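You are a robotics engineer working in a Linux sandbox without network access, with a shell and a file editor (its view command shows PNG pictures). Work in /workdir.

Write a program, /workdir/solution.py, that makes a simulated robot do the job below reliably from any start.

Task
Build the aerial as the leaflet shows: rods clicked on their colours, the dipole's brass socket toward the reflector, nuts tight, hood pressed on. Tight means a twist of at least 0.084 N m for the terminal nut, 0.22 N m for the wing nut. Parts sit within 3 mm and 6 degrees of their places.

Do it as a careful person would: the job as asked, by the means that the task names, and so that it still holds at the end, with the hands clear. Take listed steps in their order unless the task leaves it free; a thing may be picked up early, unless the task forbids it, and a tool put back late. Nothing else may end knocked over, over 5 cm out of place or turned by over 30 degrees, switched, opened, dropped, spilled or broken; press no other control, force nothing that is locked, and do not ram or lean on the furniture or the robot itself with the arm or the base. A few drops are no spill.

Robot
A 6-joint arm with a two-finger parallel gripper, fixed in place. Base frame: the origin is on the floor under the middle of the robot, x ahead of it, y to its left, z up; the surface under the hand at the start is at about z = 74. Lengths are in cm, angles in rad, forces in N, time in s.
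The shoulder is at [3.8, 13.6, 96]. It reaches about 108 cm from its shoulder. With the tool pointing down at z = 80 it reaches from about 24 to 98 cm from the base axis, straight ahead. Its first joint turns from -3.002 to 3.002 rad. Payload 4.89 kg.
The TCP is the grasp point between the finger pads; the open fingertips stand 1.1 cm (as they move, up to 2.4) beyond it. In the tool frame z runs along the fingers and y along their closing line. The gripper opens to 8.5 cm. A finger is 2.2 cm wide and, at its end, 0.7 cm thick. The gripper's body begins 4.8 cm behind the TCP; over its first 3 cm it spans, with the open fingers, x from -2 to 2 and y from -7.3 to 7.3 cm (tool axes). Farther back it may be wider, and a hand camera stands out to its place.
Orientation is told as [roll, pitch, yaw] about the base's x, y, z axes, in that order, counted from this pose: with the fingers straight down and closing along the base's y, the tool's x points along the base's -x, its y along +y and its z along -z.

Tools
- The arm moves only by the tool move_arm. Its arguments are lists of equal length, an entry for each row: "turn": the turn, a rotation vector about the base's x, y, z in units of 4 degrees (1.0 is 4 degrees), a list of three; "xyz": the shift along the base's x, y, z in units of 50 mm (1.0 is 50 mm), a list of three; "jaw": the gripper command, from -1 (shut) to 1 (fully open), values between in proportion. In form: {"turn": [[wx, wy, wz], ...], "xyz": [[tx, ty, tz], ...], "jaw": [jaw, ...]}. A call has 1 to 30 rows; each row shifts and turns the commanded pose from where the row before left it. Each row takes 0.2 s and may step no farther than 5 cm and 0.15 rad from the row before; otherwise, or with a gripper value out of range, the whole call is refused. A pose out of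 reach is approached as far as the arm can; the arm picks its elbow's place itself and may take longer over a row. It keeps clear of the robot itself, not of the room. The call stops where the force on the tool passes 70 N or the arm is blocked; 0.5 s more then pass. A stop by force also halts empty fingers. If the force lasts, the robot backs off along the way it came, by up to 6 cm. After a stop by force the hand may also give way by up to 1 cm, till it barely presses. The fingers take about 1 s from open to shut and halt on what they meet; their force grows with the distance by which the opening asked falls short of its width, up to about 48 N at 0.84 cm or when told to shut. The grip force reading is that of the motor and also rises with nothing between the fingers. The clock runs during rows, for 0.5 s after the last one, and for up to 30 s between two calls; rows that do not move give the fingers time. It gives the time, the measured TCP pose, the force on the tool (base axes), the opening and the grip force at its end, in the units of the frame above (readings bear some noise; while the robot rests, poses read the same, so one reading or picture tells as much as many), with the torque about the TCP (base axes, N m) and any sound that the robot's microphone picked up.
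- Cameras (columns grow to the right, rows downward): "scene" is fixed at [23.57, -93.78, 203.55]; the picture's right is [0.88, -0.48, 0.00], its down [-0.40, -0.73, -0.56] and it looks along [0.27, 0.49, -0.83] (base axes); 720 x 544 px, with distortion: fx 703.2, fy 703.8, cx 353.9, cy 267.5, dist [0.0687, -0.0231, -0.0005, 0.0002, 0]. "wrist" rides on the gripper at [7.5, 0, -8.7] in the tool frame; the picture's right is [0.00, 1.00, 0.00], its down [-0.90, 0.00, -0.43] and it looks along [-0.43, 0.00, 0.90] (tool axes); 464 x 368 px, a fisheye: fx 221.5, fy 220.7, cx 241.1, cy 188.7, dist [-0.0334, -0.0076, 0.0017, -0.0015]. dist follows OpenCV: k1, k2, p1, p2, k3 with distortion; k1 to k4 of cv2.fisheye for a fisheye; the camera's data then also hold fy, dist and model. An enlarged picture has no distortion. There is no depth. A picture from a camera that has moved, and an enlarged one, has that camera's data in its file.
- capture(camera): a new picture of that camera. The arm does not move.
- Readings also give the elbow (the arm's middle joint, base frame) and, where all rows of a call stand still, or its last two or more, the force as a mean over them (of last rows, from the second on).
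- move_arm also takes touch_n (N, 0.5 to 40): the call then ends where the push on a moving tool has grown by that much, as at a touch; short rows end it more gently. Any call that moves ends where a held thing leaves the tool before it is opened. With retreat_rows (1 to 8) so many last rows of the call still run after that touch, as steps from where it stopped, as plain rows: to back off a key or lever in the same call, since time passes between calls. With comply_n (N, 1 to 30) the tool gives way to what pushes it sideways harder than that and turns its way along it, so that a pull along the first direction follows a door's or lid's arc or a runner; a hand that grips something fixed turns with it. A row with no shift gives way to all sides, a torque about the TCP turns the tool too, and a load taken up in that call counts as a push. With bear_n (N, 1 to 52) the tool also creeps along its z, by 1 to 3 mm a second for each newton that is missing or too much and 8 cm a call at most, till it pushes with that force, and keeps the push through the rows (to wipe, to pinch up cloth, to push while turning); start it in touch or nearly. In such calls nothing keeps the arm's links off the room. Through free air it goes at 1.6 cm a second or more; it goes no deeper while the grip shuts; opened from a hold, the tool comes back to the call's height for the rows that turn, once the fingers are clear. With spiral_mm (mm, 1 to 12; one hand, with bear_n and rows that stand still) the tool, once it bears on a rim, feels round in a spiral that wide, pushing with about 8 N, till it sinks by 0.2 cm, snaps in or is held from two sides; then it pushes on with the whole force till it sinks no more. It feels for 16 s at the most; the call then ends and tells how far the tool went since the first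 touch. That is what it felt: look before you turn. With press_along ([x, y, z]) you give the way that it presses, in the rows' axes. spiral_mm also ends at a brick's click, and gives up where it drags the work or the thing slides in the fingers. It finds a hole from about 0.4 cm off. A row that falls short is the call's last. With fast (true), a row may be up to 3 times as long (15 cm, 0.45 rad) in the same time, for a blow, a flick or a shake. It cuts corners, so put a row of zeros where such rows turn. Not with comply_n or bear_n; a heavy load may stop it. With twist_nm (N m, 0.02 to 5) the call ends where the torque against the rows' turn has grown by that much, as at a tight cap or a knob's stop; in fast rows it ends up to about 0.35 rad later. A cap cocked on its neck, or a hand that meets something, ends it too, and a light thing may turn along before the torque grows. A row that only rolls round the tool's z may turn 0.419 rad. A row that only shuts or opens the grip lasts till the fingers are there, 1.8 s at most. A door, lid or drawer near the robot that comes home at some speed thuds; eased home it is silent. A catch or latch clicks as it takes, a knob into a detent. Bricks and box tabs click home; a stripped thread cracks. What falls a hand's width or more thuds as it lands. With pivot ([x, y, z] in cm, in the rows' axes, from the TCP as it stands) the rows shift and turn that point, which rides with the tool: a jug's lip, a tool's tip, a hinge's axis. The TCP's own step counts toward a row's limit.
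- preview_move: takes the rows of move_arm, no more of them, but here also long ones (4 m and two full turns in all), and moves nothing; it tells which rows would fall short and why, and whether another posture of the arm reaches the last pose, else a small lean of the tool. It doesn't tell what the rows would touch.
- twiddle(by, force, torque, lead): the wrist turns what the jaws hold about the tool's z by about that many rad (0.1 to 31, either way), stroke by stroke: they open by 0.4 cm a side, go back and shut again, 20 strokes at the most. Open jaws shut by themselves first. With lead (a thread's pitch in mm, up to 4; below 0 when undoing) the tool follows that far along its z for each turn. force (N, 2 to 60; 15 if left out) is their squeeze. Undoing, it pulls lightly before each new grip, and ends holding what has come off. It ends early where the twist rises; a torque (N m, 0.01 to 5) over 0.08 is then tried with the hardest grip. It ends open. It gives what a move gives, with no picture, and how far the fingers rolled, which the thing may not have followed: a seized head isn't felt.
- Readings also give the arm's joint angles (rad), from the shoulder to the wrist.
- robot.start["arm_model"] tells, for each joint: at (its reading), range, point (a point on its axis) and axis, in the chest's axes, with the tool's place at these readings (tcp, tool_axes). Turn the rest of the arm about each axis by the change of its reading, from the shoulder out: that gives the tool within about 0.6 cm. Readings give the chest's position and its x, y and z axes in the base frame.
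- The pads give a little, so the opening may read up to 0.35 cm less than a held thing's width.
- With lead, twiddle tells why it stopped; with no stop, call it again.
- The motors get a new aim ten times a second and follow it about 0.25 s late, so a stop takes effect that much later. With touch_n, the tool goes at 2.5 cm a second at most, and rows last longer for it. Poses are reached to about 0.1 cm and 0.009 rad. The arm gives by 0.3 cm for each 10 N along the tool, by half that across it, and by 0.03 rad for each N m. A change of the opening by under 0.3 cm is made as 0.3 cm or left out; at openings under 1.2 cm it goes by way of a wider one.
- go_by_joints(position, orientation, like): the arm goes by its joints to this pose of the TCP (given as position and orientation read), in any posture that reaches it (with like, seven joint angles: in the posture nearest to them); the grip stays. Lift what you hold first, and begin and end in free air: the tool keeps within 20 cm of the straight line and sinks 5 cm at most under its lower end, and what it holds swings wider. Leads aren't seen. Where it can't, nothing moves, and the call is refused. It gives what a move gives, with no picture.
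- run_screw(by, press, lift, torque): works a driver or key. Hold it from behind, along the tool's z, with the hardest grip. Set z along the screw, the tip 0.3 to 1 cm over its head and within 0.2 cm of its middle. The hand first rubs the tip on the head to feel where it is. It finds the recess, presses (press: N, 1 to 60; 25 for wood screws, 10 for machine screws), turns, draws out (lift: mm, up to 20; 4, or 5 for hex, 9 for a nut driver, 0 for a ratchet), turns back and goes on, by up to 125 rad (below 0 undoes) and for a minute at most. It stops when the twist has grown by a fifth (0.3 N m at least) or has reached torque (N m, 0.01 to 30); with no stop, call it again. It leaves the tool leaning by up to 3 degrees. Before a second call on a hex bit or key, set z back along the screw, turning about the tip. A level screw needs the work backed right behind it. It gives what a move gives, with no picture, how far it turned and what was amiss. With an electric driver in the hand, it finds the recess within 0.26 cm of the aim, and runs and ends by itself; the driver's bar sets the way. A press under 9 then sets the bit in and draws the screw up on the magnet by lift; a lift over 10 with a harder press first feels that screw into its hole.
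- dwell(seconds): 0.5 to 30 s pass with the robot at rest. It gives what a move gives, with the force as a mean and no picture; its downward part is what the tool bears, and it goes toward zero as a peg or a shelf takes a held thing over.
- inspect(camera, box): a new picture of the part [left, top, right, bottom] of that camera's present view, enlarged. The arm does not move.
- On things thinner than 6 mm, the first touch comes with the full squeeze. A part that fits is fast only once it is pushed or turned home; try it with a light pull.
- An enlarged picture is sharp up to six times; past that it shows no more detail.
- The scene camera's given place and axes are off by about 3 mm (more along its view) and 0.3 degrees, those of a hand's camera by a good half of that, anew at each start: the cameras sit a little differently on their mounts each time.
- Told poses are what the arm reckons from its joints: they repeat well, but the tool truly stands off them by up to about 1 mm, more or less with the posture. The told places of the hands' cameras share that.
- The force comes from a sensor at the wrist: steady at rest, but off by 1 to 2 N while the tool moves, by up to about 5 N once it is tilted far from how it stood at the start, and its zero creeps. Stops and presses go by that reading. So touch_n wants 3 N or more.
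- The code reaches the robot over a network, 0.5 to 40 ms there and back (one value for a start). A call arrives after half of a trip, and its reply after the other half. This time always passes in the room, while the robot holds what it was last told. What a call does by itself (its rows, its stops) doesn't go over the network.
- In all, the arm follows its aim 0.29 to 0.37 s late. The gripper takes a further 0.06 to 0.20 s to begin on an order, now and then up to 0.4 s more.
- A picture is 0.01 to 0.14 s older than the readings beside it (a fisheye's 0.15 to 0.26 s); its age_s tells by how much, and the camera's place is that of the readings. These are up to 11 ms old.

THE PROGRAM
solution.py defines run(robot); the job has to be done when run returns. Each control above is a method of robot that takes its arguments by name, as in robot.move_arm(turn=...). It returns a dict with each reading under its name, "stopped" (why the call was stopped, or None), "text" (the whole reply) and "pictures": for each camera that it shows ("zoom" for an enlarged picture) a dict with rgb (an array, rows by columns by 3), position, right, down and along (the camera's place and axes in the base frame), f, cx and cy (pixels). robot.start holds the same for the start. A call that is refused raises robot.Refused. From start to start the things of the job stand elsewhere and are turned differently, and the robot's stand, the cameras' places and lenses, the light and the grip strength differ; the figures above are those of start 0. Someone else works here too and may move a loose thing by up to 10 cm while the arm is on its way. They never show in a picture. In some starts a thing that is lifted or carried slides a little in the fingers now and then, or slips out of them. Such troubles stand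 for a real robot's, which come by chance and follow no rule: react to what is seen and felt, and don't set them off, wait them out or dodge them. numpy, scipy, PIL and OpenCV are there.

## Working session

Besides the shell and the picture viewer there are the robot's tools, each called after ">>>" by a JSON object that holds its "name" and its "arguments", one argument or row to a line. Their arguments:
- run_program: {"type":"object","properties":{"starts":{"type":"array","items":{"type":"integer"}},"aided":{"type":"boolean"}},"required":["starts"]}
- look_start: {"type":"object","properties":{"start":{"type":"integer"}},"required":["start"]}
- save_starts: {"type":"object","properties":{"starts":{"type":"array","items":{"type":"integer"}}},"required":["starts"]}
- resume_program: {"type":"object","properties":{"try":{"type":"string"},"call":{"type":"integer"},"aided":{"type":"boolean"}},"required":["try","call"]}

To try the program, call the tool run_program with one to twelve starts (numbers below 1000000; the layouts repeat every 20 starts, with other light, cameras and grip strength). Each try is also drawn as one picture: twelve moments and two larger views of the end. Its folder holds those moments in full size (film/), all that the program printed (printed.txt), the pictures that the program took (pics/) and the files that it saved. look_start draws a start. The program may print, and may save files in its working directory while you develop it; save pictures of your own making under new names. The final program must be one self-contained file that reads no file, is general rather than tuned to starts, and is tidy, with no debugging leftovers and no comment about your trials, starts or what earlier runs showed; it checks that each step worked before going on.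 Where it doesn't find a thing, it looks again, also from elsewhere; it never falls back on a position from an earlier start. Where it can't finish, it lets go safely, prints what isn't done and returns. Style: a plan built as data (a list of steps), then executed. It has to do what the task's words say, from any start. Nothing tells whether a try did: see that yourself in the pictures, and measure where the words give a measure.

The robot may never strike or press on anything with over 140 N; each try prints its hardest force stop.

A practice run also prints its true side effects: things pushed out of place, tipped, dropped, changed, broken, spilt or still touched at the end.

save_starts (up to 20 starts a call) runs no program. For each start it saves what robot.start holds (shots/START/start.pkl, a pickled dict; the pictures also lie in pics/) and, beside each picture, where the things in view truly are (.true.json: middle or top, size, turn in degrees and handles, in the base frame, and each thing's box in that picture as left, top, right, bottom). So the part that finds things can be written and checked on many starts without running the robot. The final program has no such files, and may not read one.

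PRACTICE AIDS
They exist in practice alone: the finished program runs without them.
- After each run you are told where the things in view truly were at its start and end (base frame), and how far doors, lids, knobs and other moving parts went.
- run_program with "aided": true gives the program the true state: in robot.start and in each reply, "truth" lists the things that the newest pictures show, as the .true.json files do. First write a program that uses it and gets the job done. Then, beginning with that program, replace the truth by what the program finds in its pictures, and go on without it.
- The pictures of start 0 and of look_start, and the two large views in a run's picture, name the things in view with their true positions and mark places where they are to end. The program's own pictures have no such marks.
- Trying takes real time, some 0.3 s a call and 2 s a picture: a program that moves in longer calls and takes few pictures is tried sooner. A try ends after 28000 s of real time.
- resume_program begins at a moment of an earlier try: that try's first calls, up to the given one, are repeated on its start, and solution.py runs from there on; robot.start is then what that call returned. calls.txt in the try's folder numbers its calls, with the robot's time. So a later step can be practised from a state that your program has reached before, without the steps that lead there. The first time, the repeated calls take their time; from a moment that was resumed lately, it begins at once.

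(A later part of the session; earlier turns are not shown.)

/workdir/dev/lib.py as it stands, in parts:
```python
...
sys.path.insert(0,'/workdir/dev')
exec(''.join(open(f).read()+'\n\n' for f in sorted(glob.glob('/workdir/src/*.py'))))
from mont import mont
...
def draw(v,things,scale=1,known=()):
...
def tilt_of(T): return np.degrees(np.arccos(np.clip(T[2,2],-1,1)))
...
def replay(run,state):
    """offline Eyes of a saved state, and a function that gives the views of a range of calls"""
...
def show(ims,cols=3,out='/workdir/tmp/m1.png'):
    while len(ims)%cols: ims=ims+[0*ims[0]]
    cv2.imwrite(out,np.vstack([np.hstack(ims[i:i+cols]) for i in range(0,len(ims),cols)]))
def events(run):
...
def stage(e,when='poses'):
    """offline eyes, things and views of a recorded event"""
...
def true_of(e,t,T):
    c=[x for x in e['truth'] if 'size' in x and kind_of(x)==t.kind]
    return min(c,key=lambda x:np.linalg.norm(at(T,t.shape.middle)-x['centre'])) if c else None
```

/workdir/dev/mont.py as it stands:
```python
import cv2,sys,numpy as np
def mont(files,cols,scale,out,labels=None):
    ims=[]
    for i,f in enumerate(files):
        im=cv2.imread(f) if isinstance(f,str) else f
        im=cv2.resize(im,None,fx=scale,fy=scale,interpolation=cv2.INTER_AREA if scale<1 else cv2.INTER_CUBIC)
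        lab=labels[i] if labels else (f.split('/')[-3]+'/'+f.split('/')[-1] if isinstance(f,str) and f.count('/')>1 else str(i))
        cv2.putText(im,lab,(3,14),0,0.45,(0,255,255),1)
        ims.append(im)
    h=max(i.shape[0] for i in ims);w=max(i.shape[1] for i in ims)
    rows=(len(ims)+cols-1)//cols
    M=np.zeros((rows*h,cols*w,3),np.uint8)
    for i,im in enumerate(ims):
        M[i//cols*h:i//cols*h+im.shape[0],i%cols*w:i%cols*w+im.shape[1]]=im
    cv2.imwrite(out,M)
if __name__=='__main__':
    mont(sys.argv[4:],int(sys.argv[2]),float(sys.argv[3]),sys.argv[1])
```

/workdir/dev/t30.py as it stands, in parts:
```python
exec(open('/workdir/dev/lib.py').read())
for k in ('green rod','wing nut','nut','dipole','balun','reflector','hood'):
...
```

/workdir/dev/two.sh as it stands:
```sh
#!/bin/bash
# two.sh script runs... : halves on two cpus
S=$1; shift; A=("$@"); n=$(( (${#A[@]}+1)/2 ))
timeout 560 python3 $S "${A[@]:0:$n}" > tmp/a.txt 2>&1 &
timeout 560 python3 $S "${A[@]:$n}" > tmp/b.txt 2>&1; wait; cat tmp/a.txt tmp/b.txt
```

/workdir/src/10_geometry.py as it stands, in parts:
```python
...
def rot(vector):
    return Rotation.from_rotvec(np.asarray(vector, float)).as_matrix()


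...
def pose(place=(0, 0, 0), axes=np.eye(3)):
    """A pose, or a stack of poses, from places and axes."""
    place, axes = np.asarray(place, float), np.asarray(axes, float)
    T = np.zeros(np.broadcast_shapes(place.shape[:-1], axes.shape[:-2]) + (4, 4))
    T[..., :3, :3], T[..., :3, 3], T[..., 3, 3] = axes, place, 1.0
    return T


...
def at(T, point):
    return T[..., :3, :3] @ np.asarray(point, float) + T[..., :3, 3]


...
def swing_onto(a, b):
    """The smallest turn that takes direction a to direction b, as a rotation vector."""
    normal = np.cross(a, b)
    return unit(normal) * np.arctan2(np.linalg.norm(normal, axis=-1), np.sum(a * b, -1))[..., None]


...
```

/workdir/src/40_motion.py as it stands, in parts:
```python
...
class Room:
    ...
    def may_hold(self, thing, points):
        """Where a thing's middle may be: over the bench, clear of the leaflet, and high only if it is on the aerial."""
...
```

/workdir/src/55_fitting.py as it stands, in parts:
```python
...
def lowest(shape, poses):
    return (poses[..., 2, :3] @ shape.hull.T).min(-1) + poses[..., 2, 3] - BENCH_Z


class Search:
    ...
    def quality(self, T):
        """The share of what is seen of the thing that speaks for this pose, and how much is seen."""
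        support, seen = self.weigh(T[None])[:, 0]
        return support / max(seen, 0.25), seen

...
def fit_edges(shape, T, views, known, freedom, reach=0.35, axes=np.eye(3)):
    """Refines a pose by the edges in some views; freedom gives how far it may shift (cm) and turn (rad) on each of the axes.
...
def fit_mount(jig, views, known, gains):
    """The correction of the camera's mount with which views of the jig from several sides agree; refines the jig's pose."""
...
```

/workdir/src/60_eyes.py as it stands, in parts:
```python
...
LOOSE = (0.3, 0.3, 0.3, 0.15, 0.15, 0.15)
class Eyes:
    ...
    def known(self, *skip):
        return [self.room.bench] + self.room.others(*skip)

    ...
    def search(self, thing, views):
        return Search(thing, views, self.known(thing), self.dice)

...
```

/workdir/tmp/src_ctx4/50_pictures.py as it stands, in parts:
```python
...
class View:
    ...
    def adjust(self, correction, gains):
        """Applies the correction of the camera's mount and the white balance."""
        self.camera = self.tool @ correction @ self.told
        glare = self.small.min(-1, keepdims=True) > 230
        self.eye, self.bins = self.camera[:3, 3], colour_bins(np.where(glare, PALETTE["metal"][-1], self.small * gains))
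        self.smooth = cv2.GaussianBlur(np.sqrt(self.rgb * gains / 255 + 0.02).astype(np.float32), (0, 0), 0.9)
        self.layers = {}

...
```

View /workdir/tmp/m1.png

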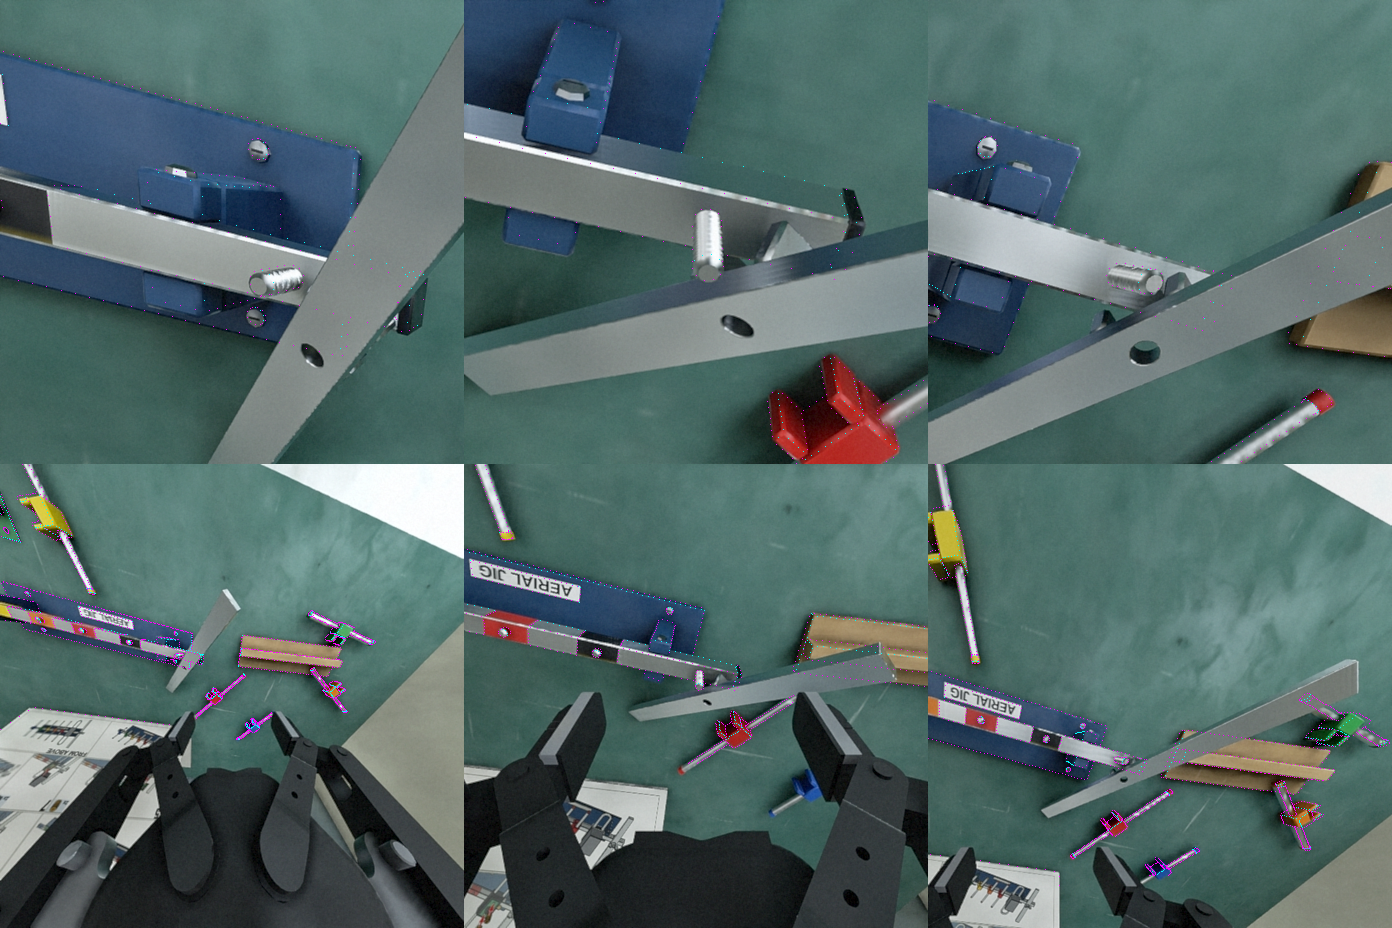

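```bash
cd /workdir; cat > dev/t31.py <<'E'
exec(open('/workdir/dev/lib.py').read())
run=sys.argv[1]; name=sys.argv[2]
for e in [e for e in events(run) if e['what']=='survey'][:int(sys.argv[3])]:
    E,TH,V=stage(e,'after'); t=TH[name]; t.pose=None
    for seed in range(3):
        E.dice=np.random.default_rng(seed); S=E.search(t,V); T=S.run(lambda p:E.room.may_hold(t,p)); 
        print(e['n'],None if T is None else (at(T,t.shape.middle).round(1),round(tilt_of(T)),np.round(S.quality(T),2)),T is not None and true_of(e,t,T) and true_of(e,t,T)['centre'])
t.pose=T; show([draw(v,list(TH.values())) for v in V][:9],3)
E
timeout 300 python3 dev/t31.py runs/039_start61 reflector 3
cat > dev/t32.py <<'E'
exec(open('/workdir/dev/lib.py').read().replace("open(f).read()+","open(f).read().replace('[2, 2, 0.07, 0.002, 0.002,','[2, 2, *PRIOR,')+"))
for run in sys.argv[1:]:
    ev=[e for e in events(run) if e['what']=='study' and len(e['shots'])==6 and e['result']][:4]; s=run[-2:]
    for PRIOR in ((.07,.002,.002),(.015,.0005,.0005)):
        E,TH,views=replay(run,'00'); V=[v for v in views(22,ev[0]['n']-1)][-18:]; jig=TH['jig']; jig.pose=pose(np.r_[jig.pose[:2,3],74],rot(swing_onto(jig.pose[:3,2],Z))@jig.pose[:3,:3])
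        for v in V: v.adjust(pose(),E.gains)
        C=fit_mount(jig,V,E.known(jig),E.gains); s+='\n   %s %s C%s'%(jig.pose[:3,3].round(2).tolist(),jig.pose[2,:2].round(4),C[:3,3].round(2))
        for e in ev:
            e['C']=C; E2,T2,W=stage(e,'after'); t=T2[e['name']]; T,sh=fit_edges(t.shape,t.pose,W[1::2],E2.known(t),LOOSE); s+=' | %.2f sh%.2f'%(lowest(t.shape,T),sh)
    print(s,flush=True)
E
timeout 280 dev/two.sh dev/t32.py runs/037_start6[2369] runs/039_start6[4578]
```

```text
137 (array([73.3, 60.8, 75.6]), 35, array([0.06, 0.02])) [30.6, 43.6, 80.3]
137 (array([81.6, 54.9, 75.8]), 18, array([0., 0.])) [30.6, 43.6, 80.3]
137 (array([90. , 50.1, 75. ]), 0, array([0., 0.])) [30.6, 43.6, 80.3]
158 (array([80.8, 55.4, 75.3]), 139, array([0., 0.])) [30.6, 43.6, 80.3]
158 (array([80.9, 54.1, 75.3]), 176, array([0., 0.])) [30.6, 43.6, 80.3]
158 (array([81.4, 57.6, 74.9]), 90, array([0., 0.])) [30.6, 43.6, 80.3]
179 (array([75. , 60.7, 75.8]), 9, array([0.2 , 0.06])) [30.6, 43.6, 80.3]
179 (array([72.6, 60.8, 75. ]), 0, array([0.15, 0.09])) [30.6, 43.6, 80.3]
179 (array([72.2, 61.4, 75. ]), 0, array([0.15, 0.25])) [30.6, 43.6, 80.3]
62
   [61.21, 5.1, 73.99] [ 0.0002 -0.    ] C[-0.04  0.11 -0.06] | -0.00 sh0.54 | 0.05 sh0.70 | 0.02 sh0.68 | -0.03 sh0.49
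   [61.21, 5.1, 74.0] [ 0. -0.] C[-0.04  0.11 -0.07] | 0.00 sh0.56 | 0.05 sh0.69 | 0.02 sh0.67 | -0.03 sh0.49
63
   [81.27, 29.87, 73.97] [ 0.0002 -0.0004] C[-0.09 -0.15 -0.24] | -0.05 sh0.57 | -0.02 sh0.70 | -0.12 sh0.62 | -0.10 sh0.43
   [81.27, 29.87, 74.0] [ 0. -0.] C[-0.09 -0.15 -0.26] | -0.03 sh0.56 | 0.01 sh0.69 | -0.10 sh0.62 | -0.08 sh0.40
66
   [61.37, -0.01, 73.99] [-0.0009 -0.0009] C[ 0.09  0.06 -0.14] | 0.00 sh0.49 | 0.84 sh0.60 | 0.01 sh0.73 | -0.00 sh0.45
   [61.37, -0.01, 74.0] [-0.0001 -0.0001] C[ 0.09  0.06 -0.15] | 0.02 sh0.53 | 0.85 sh0.60 | 0.02 sh0.73 | 0.01 sh0.46
69
   [66.36, -0.01, 74.0] [-0.0012 -0.0007] C[ 0.14 -0.18 -0.13] | 0.04 sh0.54 | -0.01 sh0.56 | 0.08 sh0.65 | 0.01 sh0.46
   [66.36, -0.02, 74.0] [-0.0001 -0.0001] C[ 0.13 -0.18 -0.14] | 0.05 sh0.55 | 0.01 sh0.56 | 0.09 sh0.64 | 0.03 sh0.46
64
   [56.26, -0.1, 73.96] [-0.0008 -0.0003] C[ 0.28  0.07 -0.36] | -0.02 sh0.58 | -0.04 sh0.59 | -0.03 sh0.68 | -0.04 sh0.46
   [56.26, -0.1, 74.0] [-0.0001 -0.    ] C[ 0.28  0.07 -0.4 ] | 0.02 sh0.58 | 0.01 sh0.60 | 0.02 sh0.68 | 0.00 sh0.47
65
   [71.39, 30.05, 73.99] [-0.0001 -0.0003] C[ 0.08 -0.14 -0.11] | -0.01 sh0.58 | 0.04 sh0.65 | 0.05 sh0.66 | 0.03 sh0.52
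   [71.39, 30.05, 74.0] [-0. -0.] C[ 0.08 -0.14 -0.12] | 0.00 sh0.58 | 0.07 sh0.66 | 0.06 sh0.66 | 0.04 sh0.52
67
   [50.47, 36.25, 73.98] [-0.0003 -0.0007] C[-0.05 -0.09 -0.14] | 0.01 sh0.60 | -0.01 sh0.66 | -0.00 sh0.74 | -0.00 sh0.48
   [50.47, 36.25, 74.0] [-0.     -0.0001] C[-0.04 -0.09 -0.16] | 0.02 sh0.60 | 0.00 sh0.66 | 0.02 sh0.73 | 0.02 sh0.48
68
   [56.2, -5.02, 73.98] [-0.0001 -0.0006] C[-0.    0.06 -0.14] | 0.01 sh0.62 | 0.03 sh0.64 | 0.02 sh0.69 | 0.00 sh0.51
   [56.2, -5.01, 74.0] [-0. -0.] C[-0.    0.06 -0.16] | 0.02 sh0.62 | 0.04 sh0.64 | 0.04 sh0.69 | 0.02 sh0.51
```

```bash
cd /workdir && ls && wc -l src/*.py
```

```text
__pycache__
dev
pics
runs
shots
solution.py
src
start0
tmp
    95 src/10_geometry.py
   225 src/20_shapes.py
   124 src/30_arm.py
   235 src/40_motion.py
   173 src/50_pictures.py
   231 src/55_fitting.py
   279 src/60_eyes.py
   324 src/65_planning.py
    97 src/70_handling.py
   179 src/80_building.py
    39 src/90_plan.py
  2001 total
```

```bash
cd /workdir && cat src/80_building.py src/90_plan.py
```

```text
# ---------------------------------------------------------------- building

THINGS = [*FLAT, "dipole", *(colour + " rod" for colour in ROD_LENGTHS), "reflector", "hood", "balun",
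          "first nut", "second nut", "wing nut"]

# How high above its seat each part first meets the aerial, and below what height it is caught there.
HEIGHTS = {"reflector": (1.8, 0.4), "wing nut": (1.0, 0.85), "dipole": (1.2, 0.6), "balun": (1.05, 0.4), "nut": (0.9, 0.82),
           "hood": (2.3, 0.42), **{colour + " rod": (1.2, 0.6) for colour in ROD_LENGTHS}}

# The parts that nothing guides along the boom while they are let down.
STRADDLING = ["dipole", *(colour + " rod" for colour in ROD_LENGTHS)]

# How the fingers drive a nut: the height of their tips above its seat, their opening while they drive and while they go
# back, the play before the nut follows, and the twist to reach (N m). They work the wing nut as a fork round its hub.
Drive = namedtuple("Drive", "tips shut loose play twist")
DRIVES = {"wing nut": Drive(0.37, 1.7, 4.7, 0.49, 0.33), "nut": Drive(1.32, 0.4, 2.3, 1.2, 0.11)}
STROKE_END, ROLL_END = 1.9, 2.75
HARDEST_PRESS = 56


class Builder:
    """The steps of the job. Each checks its result, and raises Setback if it has to be tried anew."""

    def __init__(self, robot):
        kinds = {"first nut": "nut", "second nut": "nut"}
        self.things = {name: Thing(name, kinds.get(name)) for name in THINGS}
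        self.room = Room(Linkage(robot.start), self.things)
        self.arm = Arm(robot, self.room)
        self.eyes, self.planner = Eyes(robot, self.arm, self.room), Planner(self.room)
        self.hands = Hands(self.arm, self.eyes, self.planner)

    def seat_of(self, part):
        return self.things["jig"].pose @ pose(SEATS[part.name])

    def find(self, jig):
        """Surveys the bench and measures the jig."""
        views = self.eyes.begin()
        if jig.pose is None or self.things["leaflet"].pose is None:
            raise Setback("the jig or the leaflet is not to be seen")
        self.eyes.calibrate(views)
        jig.built = True
        for name in SEATS:
            if self.things[name].pose is None or self.things[name].shape.radius < 2.5:
                self.eyes.locate(self.things[name])

    def covered_by(self, element):
        """The loose parts on the aerial's site that an element would make hard to get at."""
        place = carry(self.seat_of(element), element.shape.outline)
        outlines = {t: carry(t.pose, t.shape.outline) for t in self.room.others(element) if t.name in SEATS and not t.built}
        return [t for t, outline in outlines.items()
                if self.room.off_site(outline).min() < 0.5 and cdist(outline[:, :2], place[:, :2]).min() < 8]

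    def make_room(self, element):
        """Takes away the parts that an element would cover."""
        for _ in SEATS:
            for part in self.covered_by(element)[:1]:
                self.eyes.locate(part)
                self.hands.put_aside(part)

    def offset(self, seat):
        """Where the load stands, seen from a seat."""
        return (inv(seat) @ self.arm.tool @ self.arm.load.hold)[:3, 3]

    def bring(self, part):
        """Fetches a part and lets it down on its seat till it is caught there; returns the seat turned to suit."""
        arm, (entry, caught) = self.arm, HEIGHTS[part.kind]
        seat = self.hands.fetch(part, self.seat_of(part))
        self.hands.hover(seat, entry + 0.4)
        ways, aim = np.array([part.kind not in STRADDLING, 1, 0]), seat
        for _ in range(4):
            arm.move(self.hands.tool_for(aim, -0.05), step=0.2, touch_n=5, loaded=True)
            arm.check_load()
            if self.offset(seat)[2] < caught:
                return seat
            arm.move(arm.aim, rest=9, bear_n=8, spiral_mm=4, press_along=[0, 0, -1])
            arm.check_load()
            aim = seat @ pose(self.offset(seat) * ways)
            arm.move(self.hands.tool_for(aim, self.offset(seat)[2] + 0.25), loaded=True)
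        raise Setback("the %s does not go onto its seat" % part.name)

    def lay_on(self, part):
        """Leaves a part lying in its seat."""
        self.hands.let_go(self.bring(part))
        if not self.eyes.still_there(part):
            raise Setback("the %s does not stay in its seat" % part.name)
        part.built = True

    def click_on(self, part):
        """Lays a part in its seat and presses on its middle with the shut fingers, harder and harder till it snaps."""
        arm = self.arm
        if not part.built:
            arm.heard = ""
            self.lay_on(part)
        upright = rot(swing_onto(arm.aim[:3, 2], -Z)) @ arm.aim[:3, :3]
        above = pose(part.pose[:3, 3] + (part.shape.high[2] + fingertip(0) + 1.0) * Z, upright)
        arm.set_jaws(0)
        arm.travel(above)
        arm.move(shifted(above, -2.4 * Z), step=0.2, touch_n=3, loaded=True)
        for _ in range(14):
            if "snap" not in arm.heard and arm.force[2] < HARDEST_PRESS:
                arm.move(shifted(arm.aim, -0.2 * Z), rest=1, loaded=True)
        arm.move(shifted(above, 1.5 * Z), step=1.5)
        if "snap" not in arm.heard:
            part.built = False
            raise Setback("the %s does not click" % part.name)

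    def regain(self, nut):
        """Feels whether a nut sits on its stud already, as it may after a setback, and if so grips it there."""
        arm, drive, place = self.arm, DRIVES[nut.kind], self.seat_of(nut)[:3, 3]
        tools = twins("nut", pose(place + (drive.tips + fingertip(drive.shut)) * Z, TOOL_DOWN))
        tool = tools[self.planner.reach_cost(tools).argmin()]
        nut.pose, nut.built = None, False
        arm.set_jaws(drive.loose, 3)
        arm.travel(shifted(tool, 3.5 * Z))
        if arm.move(tool, step=0.5, touch_n=5) and arm.set_jaws(0.4, 5) > 0.9:
            axes = tool[:3, :3] @ TOOL_DOWN @ rot((arm.opening > 2.5) * np.pi / 2 * Z)
            arm.load, arm.gripped = Load(nut, inv(arm.tool) @ pose(place + HEIGHTS[nut.kind][1] * Z, axes)), arm.opening
        else:
            arm.set_jaws(drive.loose)
            arm.move(shifted(tool, 3.5 * Z))

    def start_thread(self, nut):
        """Turns a nut on its stud under a light push till the thread holds it against a light pull."""
        arm = self.arm
        for _ in range(3):
            arm.roll_by(min(STROKE_END - 2.2 - arm.roll(), 0), 0.2, loaded=True)
            arm.check_load()
            arm.roll_by(2.2, 0.15, bear_n=4)
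            arm.check_load()
            bearing = arm.tool
            arm.move(shifted(bearing, 0.5 * Z), step=0.17, rest=1, loaded=True)
            arm.check_load()
            held = arm.tool[2, 3] - bearing[2, 3] < 0.18
            arm.move(shifted(bearing, 0.1 * Z), step=0.2, loaded=True)
            if held:
                nut.pose, nut.built, arm.load = pose(self.seat_of(nut)[:3, 3], (bearing @ arm.load.hold)[:3, :3]), True, None
                return
        raise Setback("the thread does not take the %s" % nut.name)

    def stroke(self, nut, centre, twists):
        """Takes a nut afresh and turns it, in small steps once it binds; adds the twist of each such step to the list."""
        arm, drive = self.arm, DRIVES[nut.kind]
        arm.set_jaws(drive.loose)
        arm.move(pose(centre, arm.aim[:3, :3]))
        square = arm.roll() - np.arctan2(*(inv(nut.pose) @ arm.aim)[:2, 1])
        arm.roll_by((square + ROLL_END) % np.pi - ROLL_END - arm.roll(), rest=2)
        zero = arm.torque[2]
        arm.set_jaws(drive.shut)
        binds = (max(twists) > 0.6 * drive.twist
                 or not arm.roll_by(STROKE_END - arm.roll(), twist_nm=0.7 * drive.twist, loaded=True)
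                 or arm.torque[2] - zero > 0.6 * drive.twist)
        while binds and arm.roll() < ROLL_END and sorted(twists)[-3] < drive.twist:
            arm.move(pose(centre, arm.aim[:3, :3] @ rot(0.1 * Z)), rest=1, loaded=True)
            twists.append(arm.torque[2] - zero)
        nut.pose = pose(nut.pose[:3, 3], rot(drive.play * Z) @ arm.aim[:3, :3] @ TOOL_DOWN)

    def tighten(self, nut):
        """Drives a nut down till three readings show it tight."""
        arm, drive = self.arm, DRIVES[nut.kind]
        centre, twists = np.r_[arm.tool[:2, 3], nut.pose[2, 3] + drive.tips + fingertip(drive.shut)], [0.0] * 3
        for _ in range(20):
            if sorted(twists)[-3] < drive.twist:
                self.stroke(nut, centre, twists)
        arm.set_jaws(drive.loose)
        arm.move(shifted(arm.aim, 3.5 * Z), step=1.2)
        if sorted(twists)[-3] < drive.twist:
            raise Setback("the %s does not come tight" % nut.name)

    def screw_on(self, nut):
        if nut.built or nut.pose is None:
            self.regain(nut)
        if not self.arm.load:
            self.bring(nut)
        self.start_thread(nut)
        self.tighten(nut)

    def withdraw(self, jig):
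        self.arm.spread()
        self.arm.travel(self.room.raised(self.arm.aim, 22, FULL_OPENING, None))
# ---------------------------------------------------------------- the plan

PLAN_OF_WORK = [
    (Builder.find, "jig"),
    (Builder.make_room, "reflector"),
    (Builder.lay_on, "reflector"),
    (Builder.screw_on, "wing nut"),
    (Builder.make_room, "dipole"),
    (Builder.click_on, "dipole"),
    (Builder.lay_on, "balun"),
    (Builder.screw_on, "first nut"),
    (Builder.screw_on, "second nut"),
    (Builder.click_on, "hood"),
    *((action, colour + " rod") for colour in ROD_LENGTHS for action in (Builder.make_room, Builder.click_on)),
    (Builder.withdraw, "jig"),
]
ATTEMPTS = 8


def attempt(robot, builder, action, name):
    """Carries out a step, trying anew after a setback; tells whether it was done."""
    for _ in range(ATTEMPTS):
        try:
            builder.hands.free()
            action(builder, builder.things[name])
            return True
        except (Setback, robot.Refused) as trouble:
            print("%s, %s: %s" % (action.__name__, name, trouble))
    return False


def run(robot):
    builder = Builder(robot)
    for index, (action, name) in enumerate(PLAN_OF_WORK):
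        if not attempt(robot, builder, action, name):
            print("Not done:", "; ".join("%s, %s" % (a.__name__, n) for a, n in PLAN_OF_WORK[index:-1]))
            attempt(robot, builder, *PLAN_OF_WORK[-1])
            return
    print("The aerial is built.")
```

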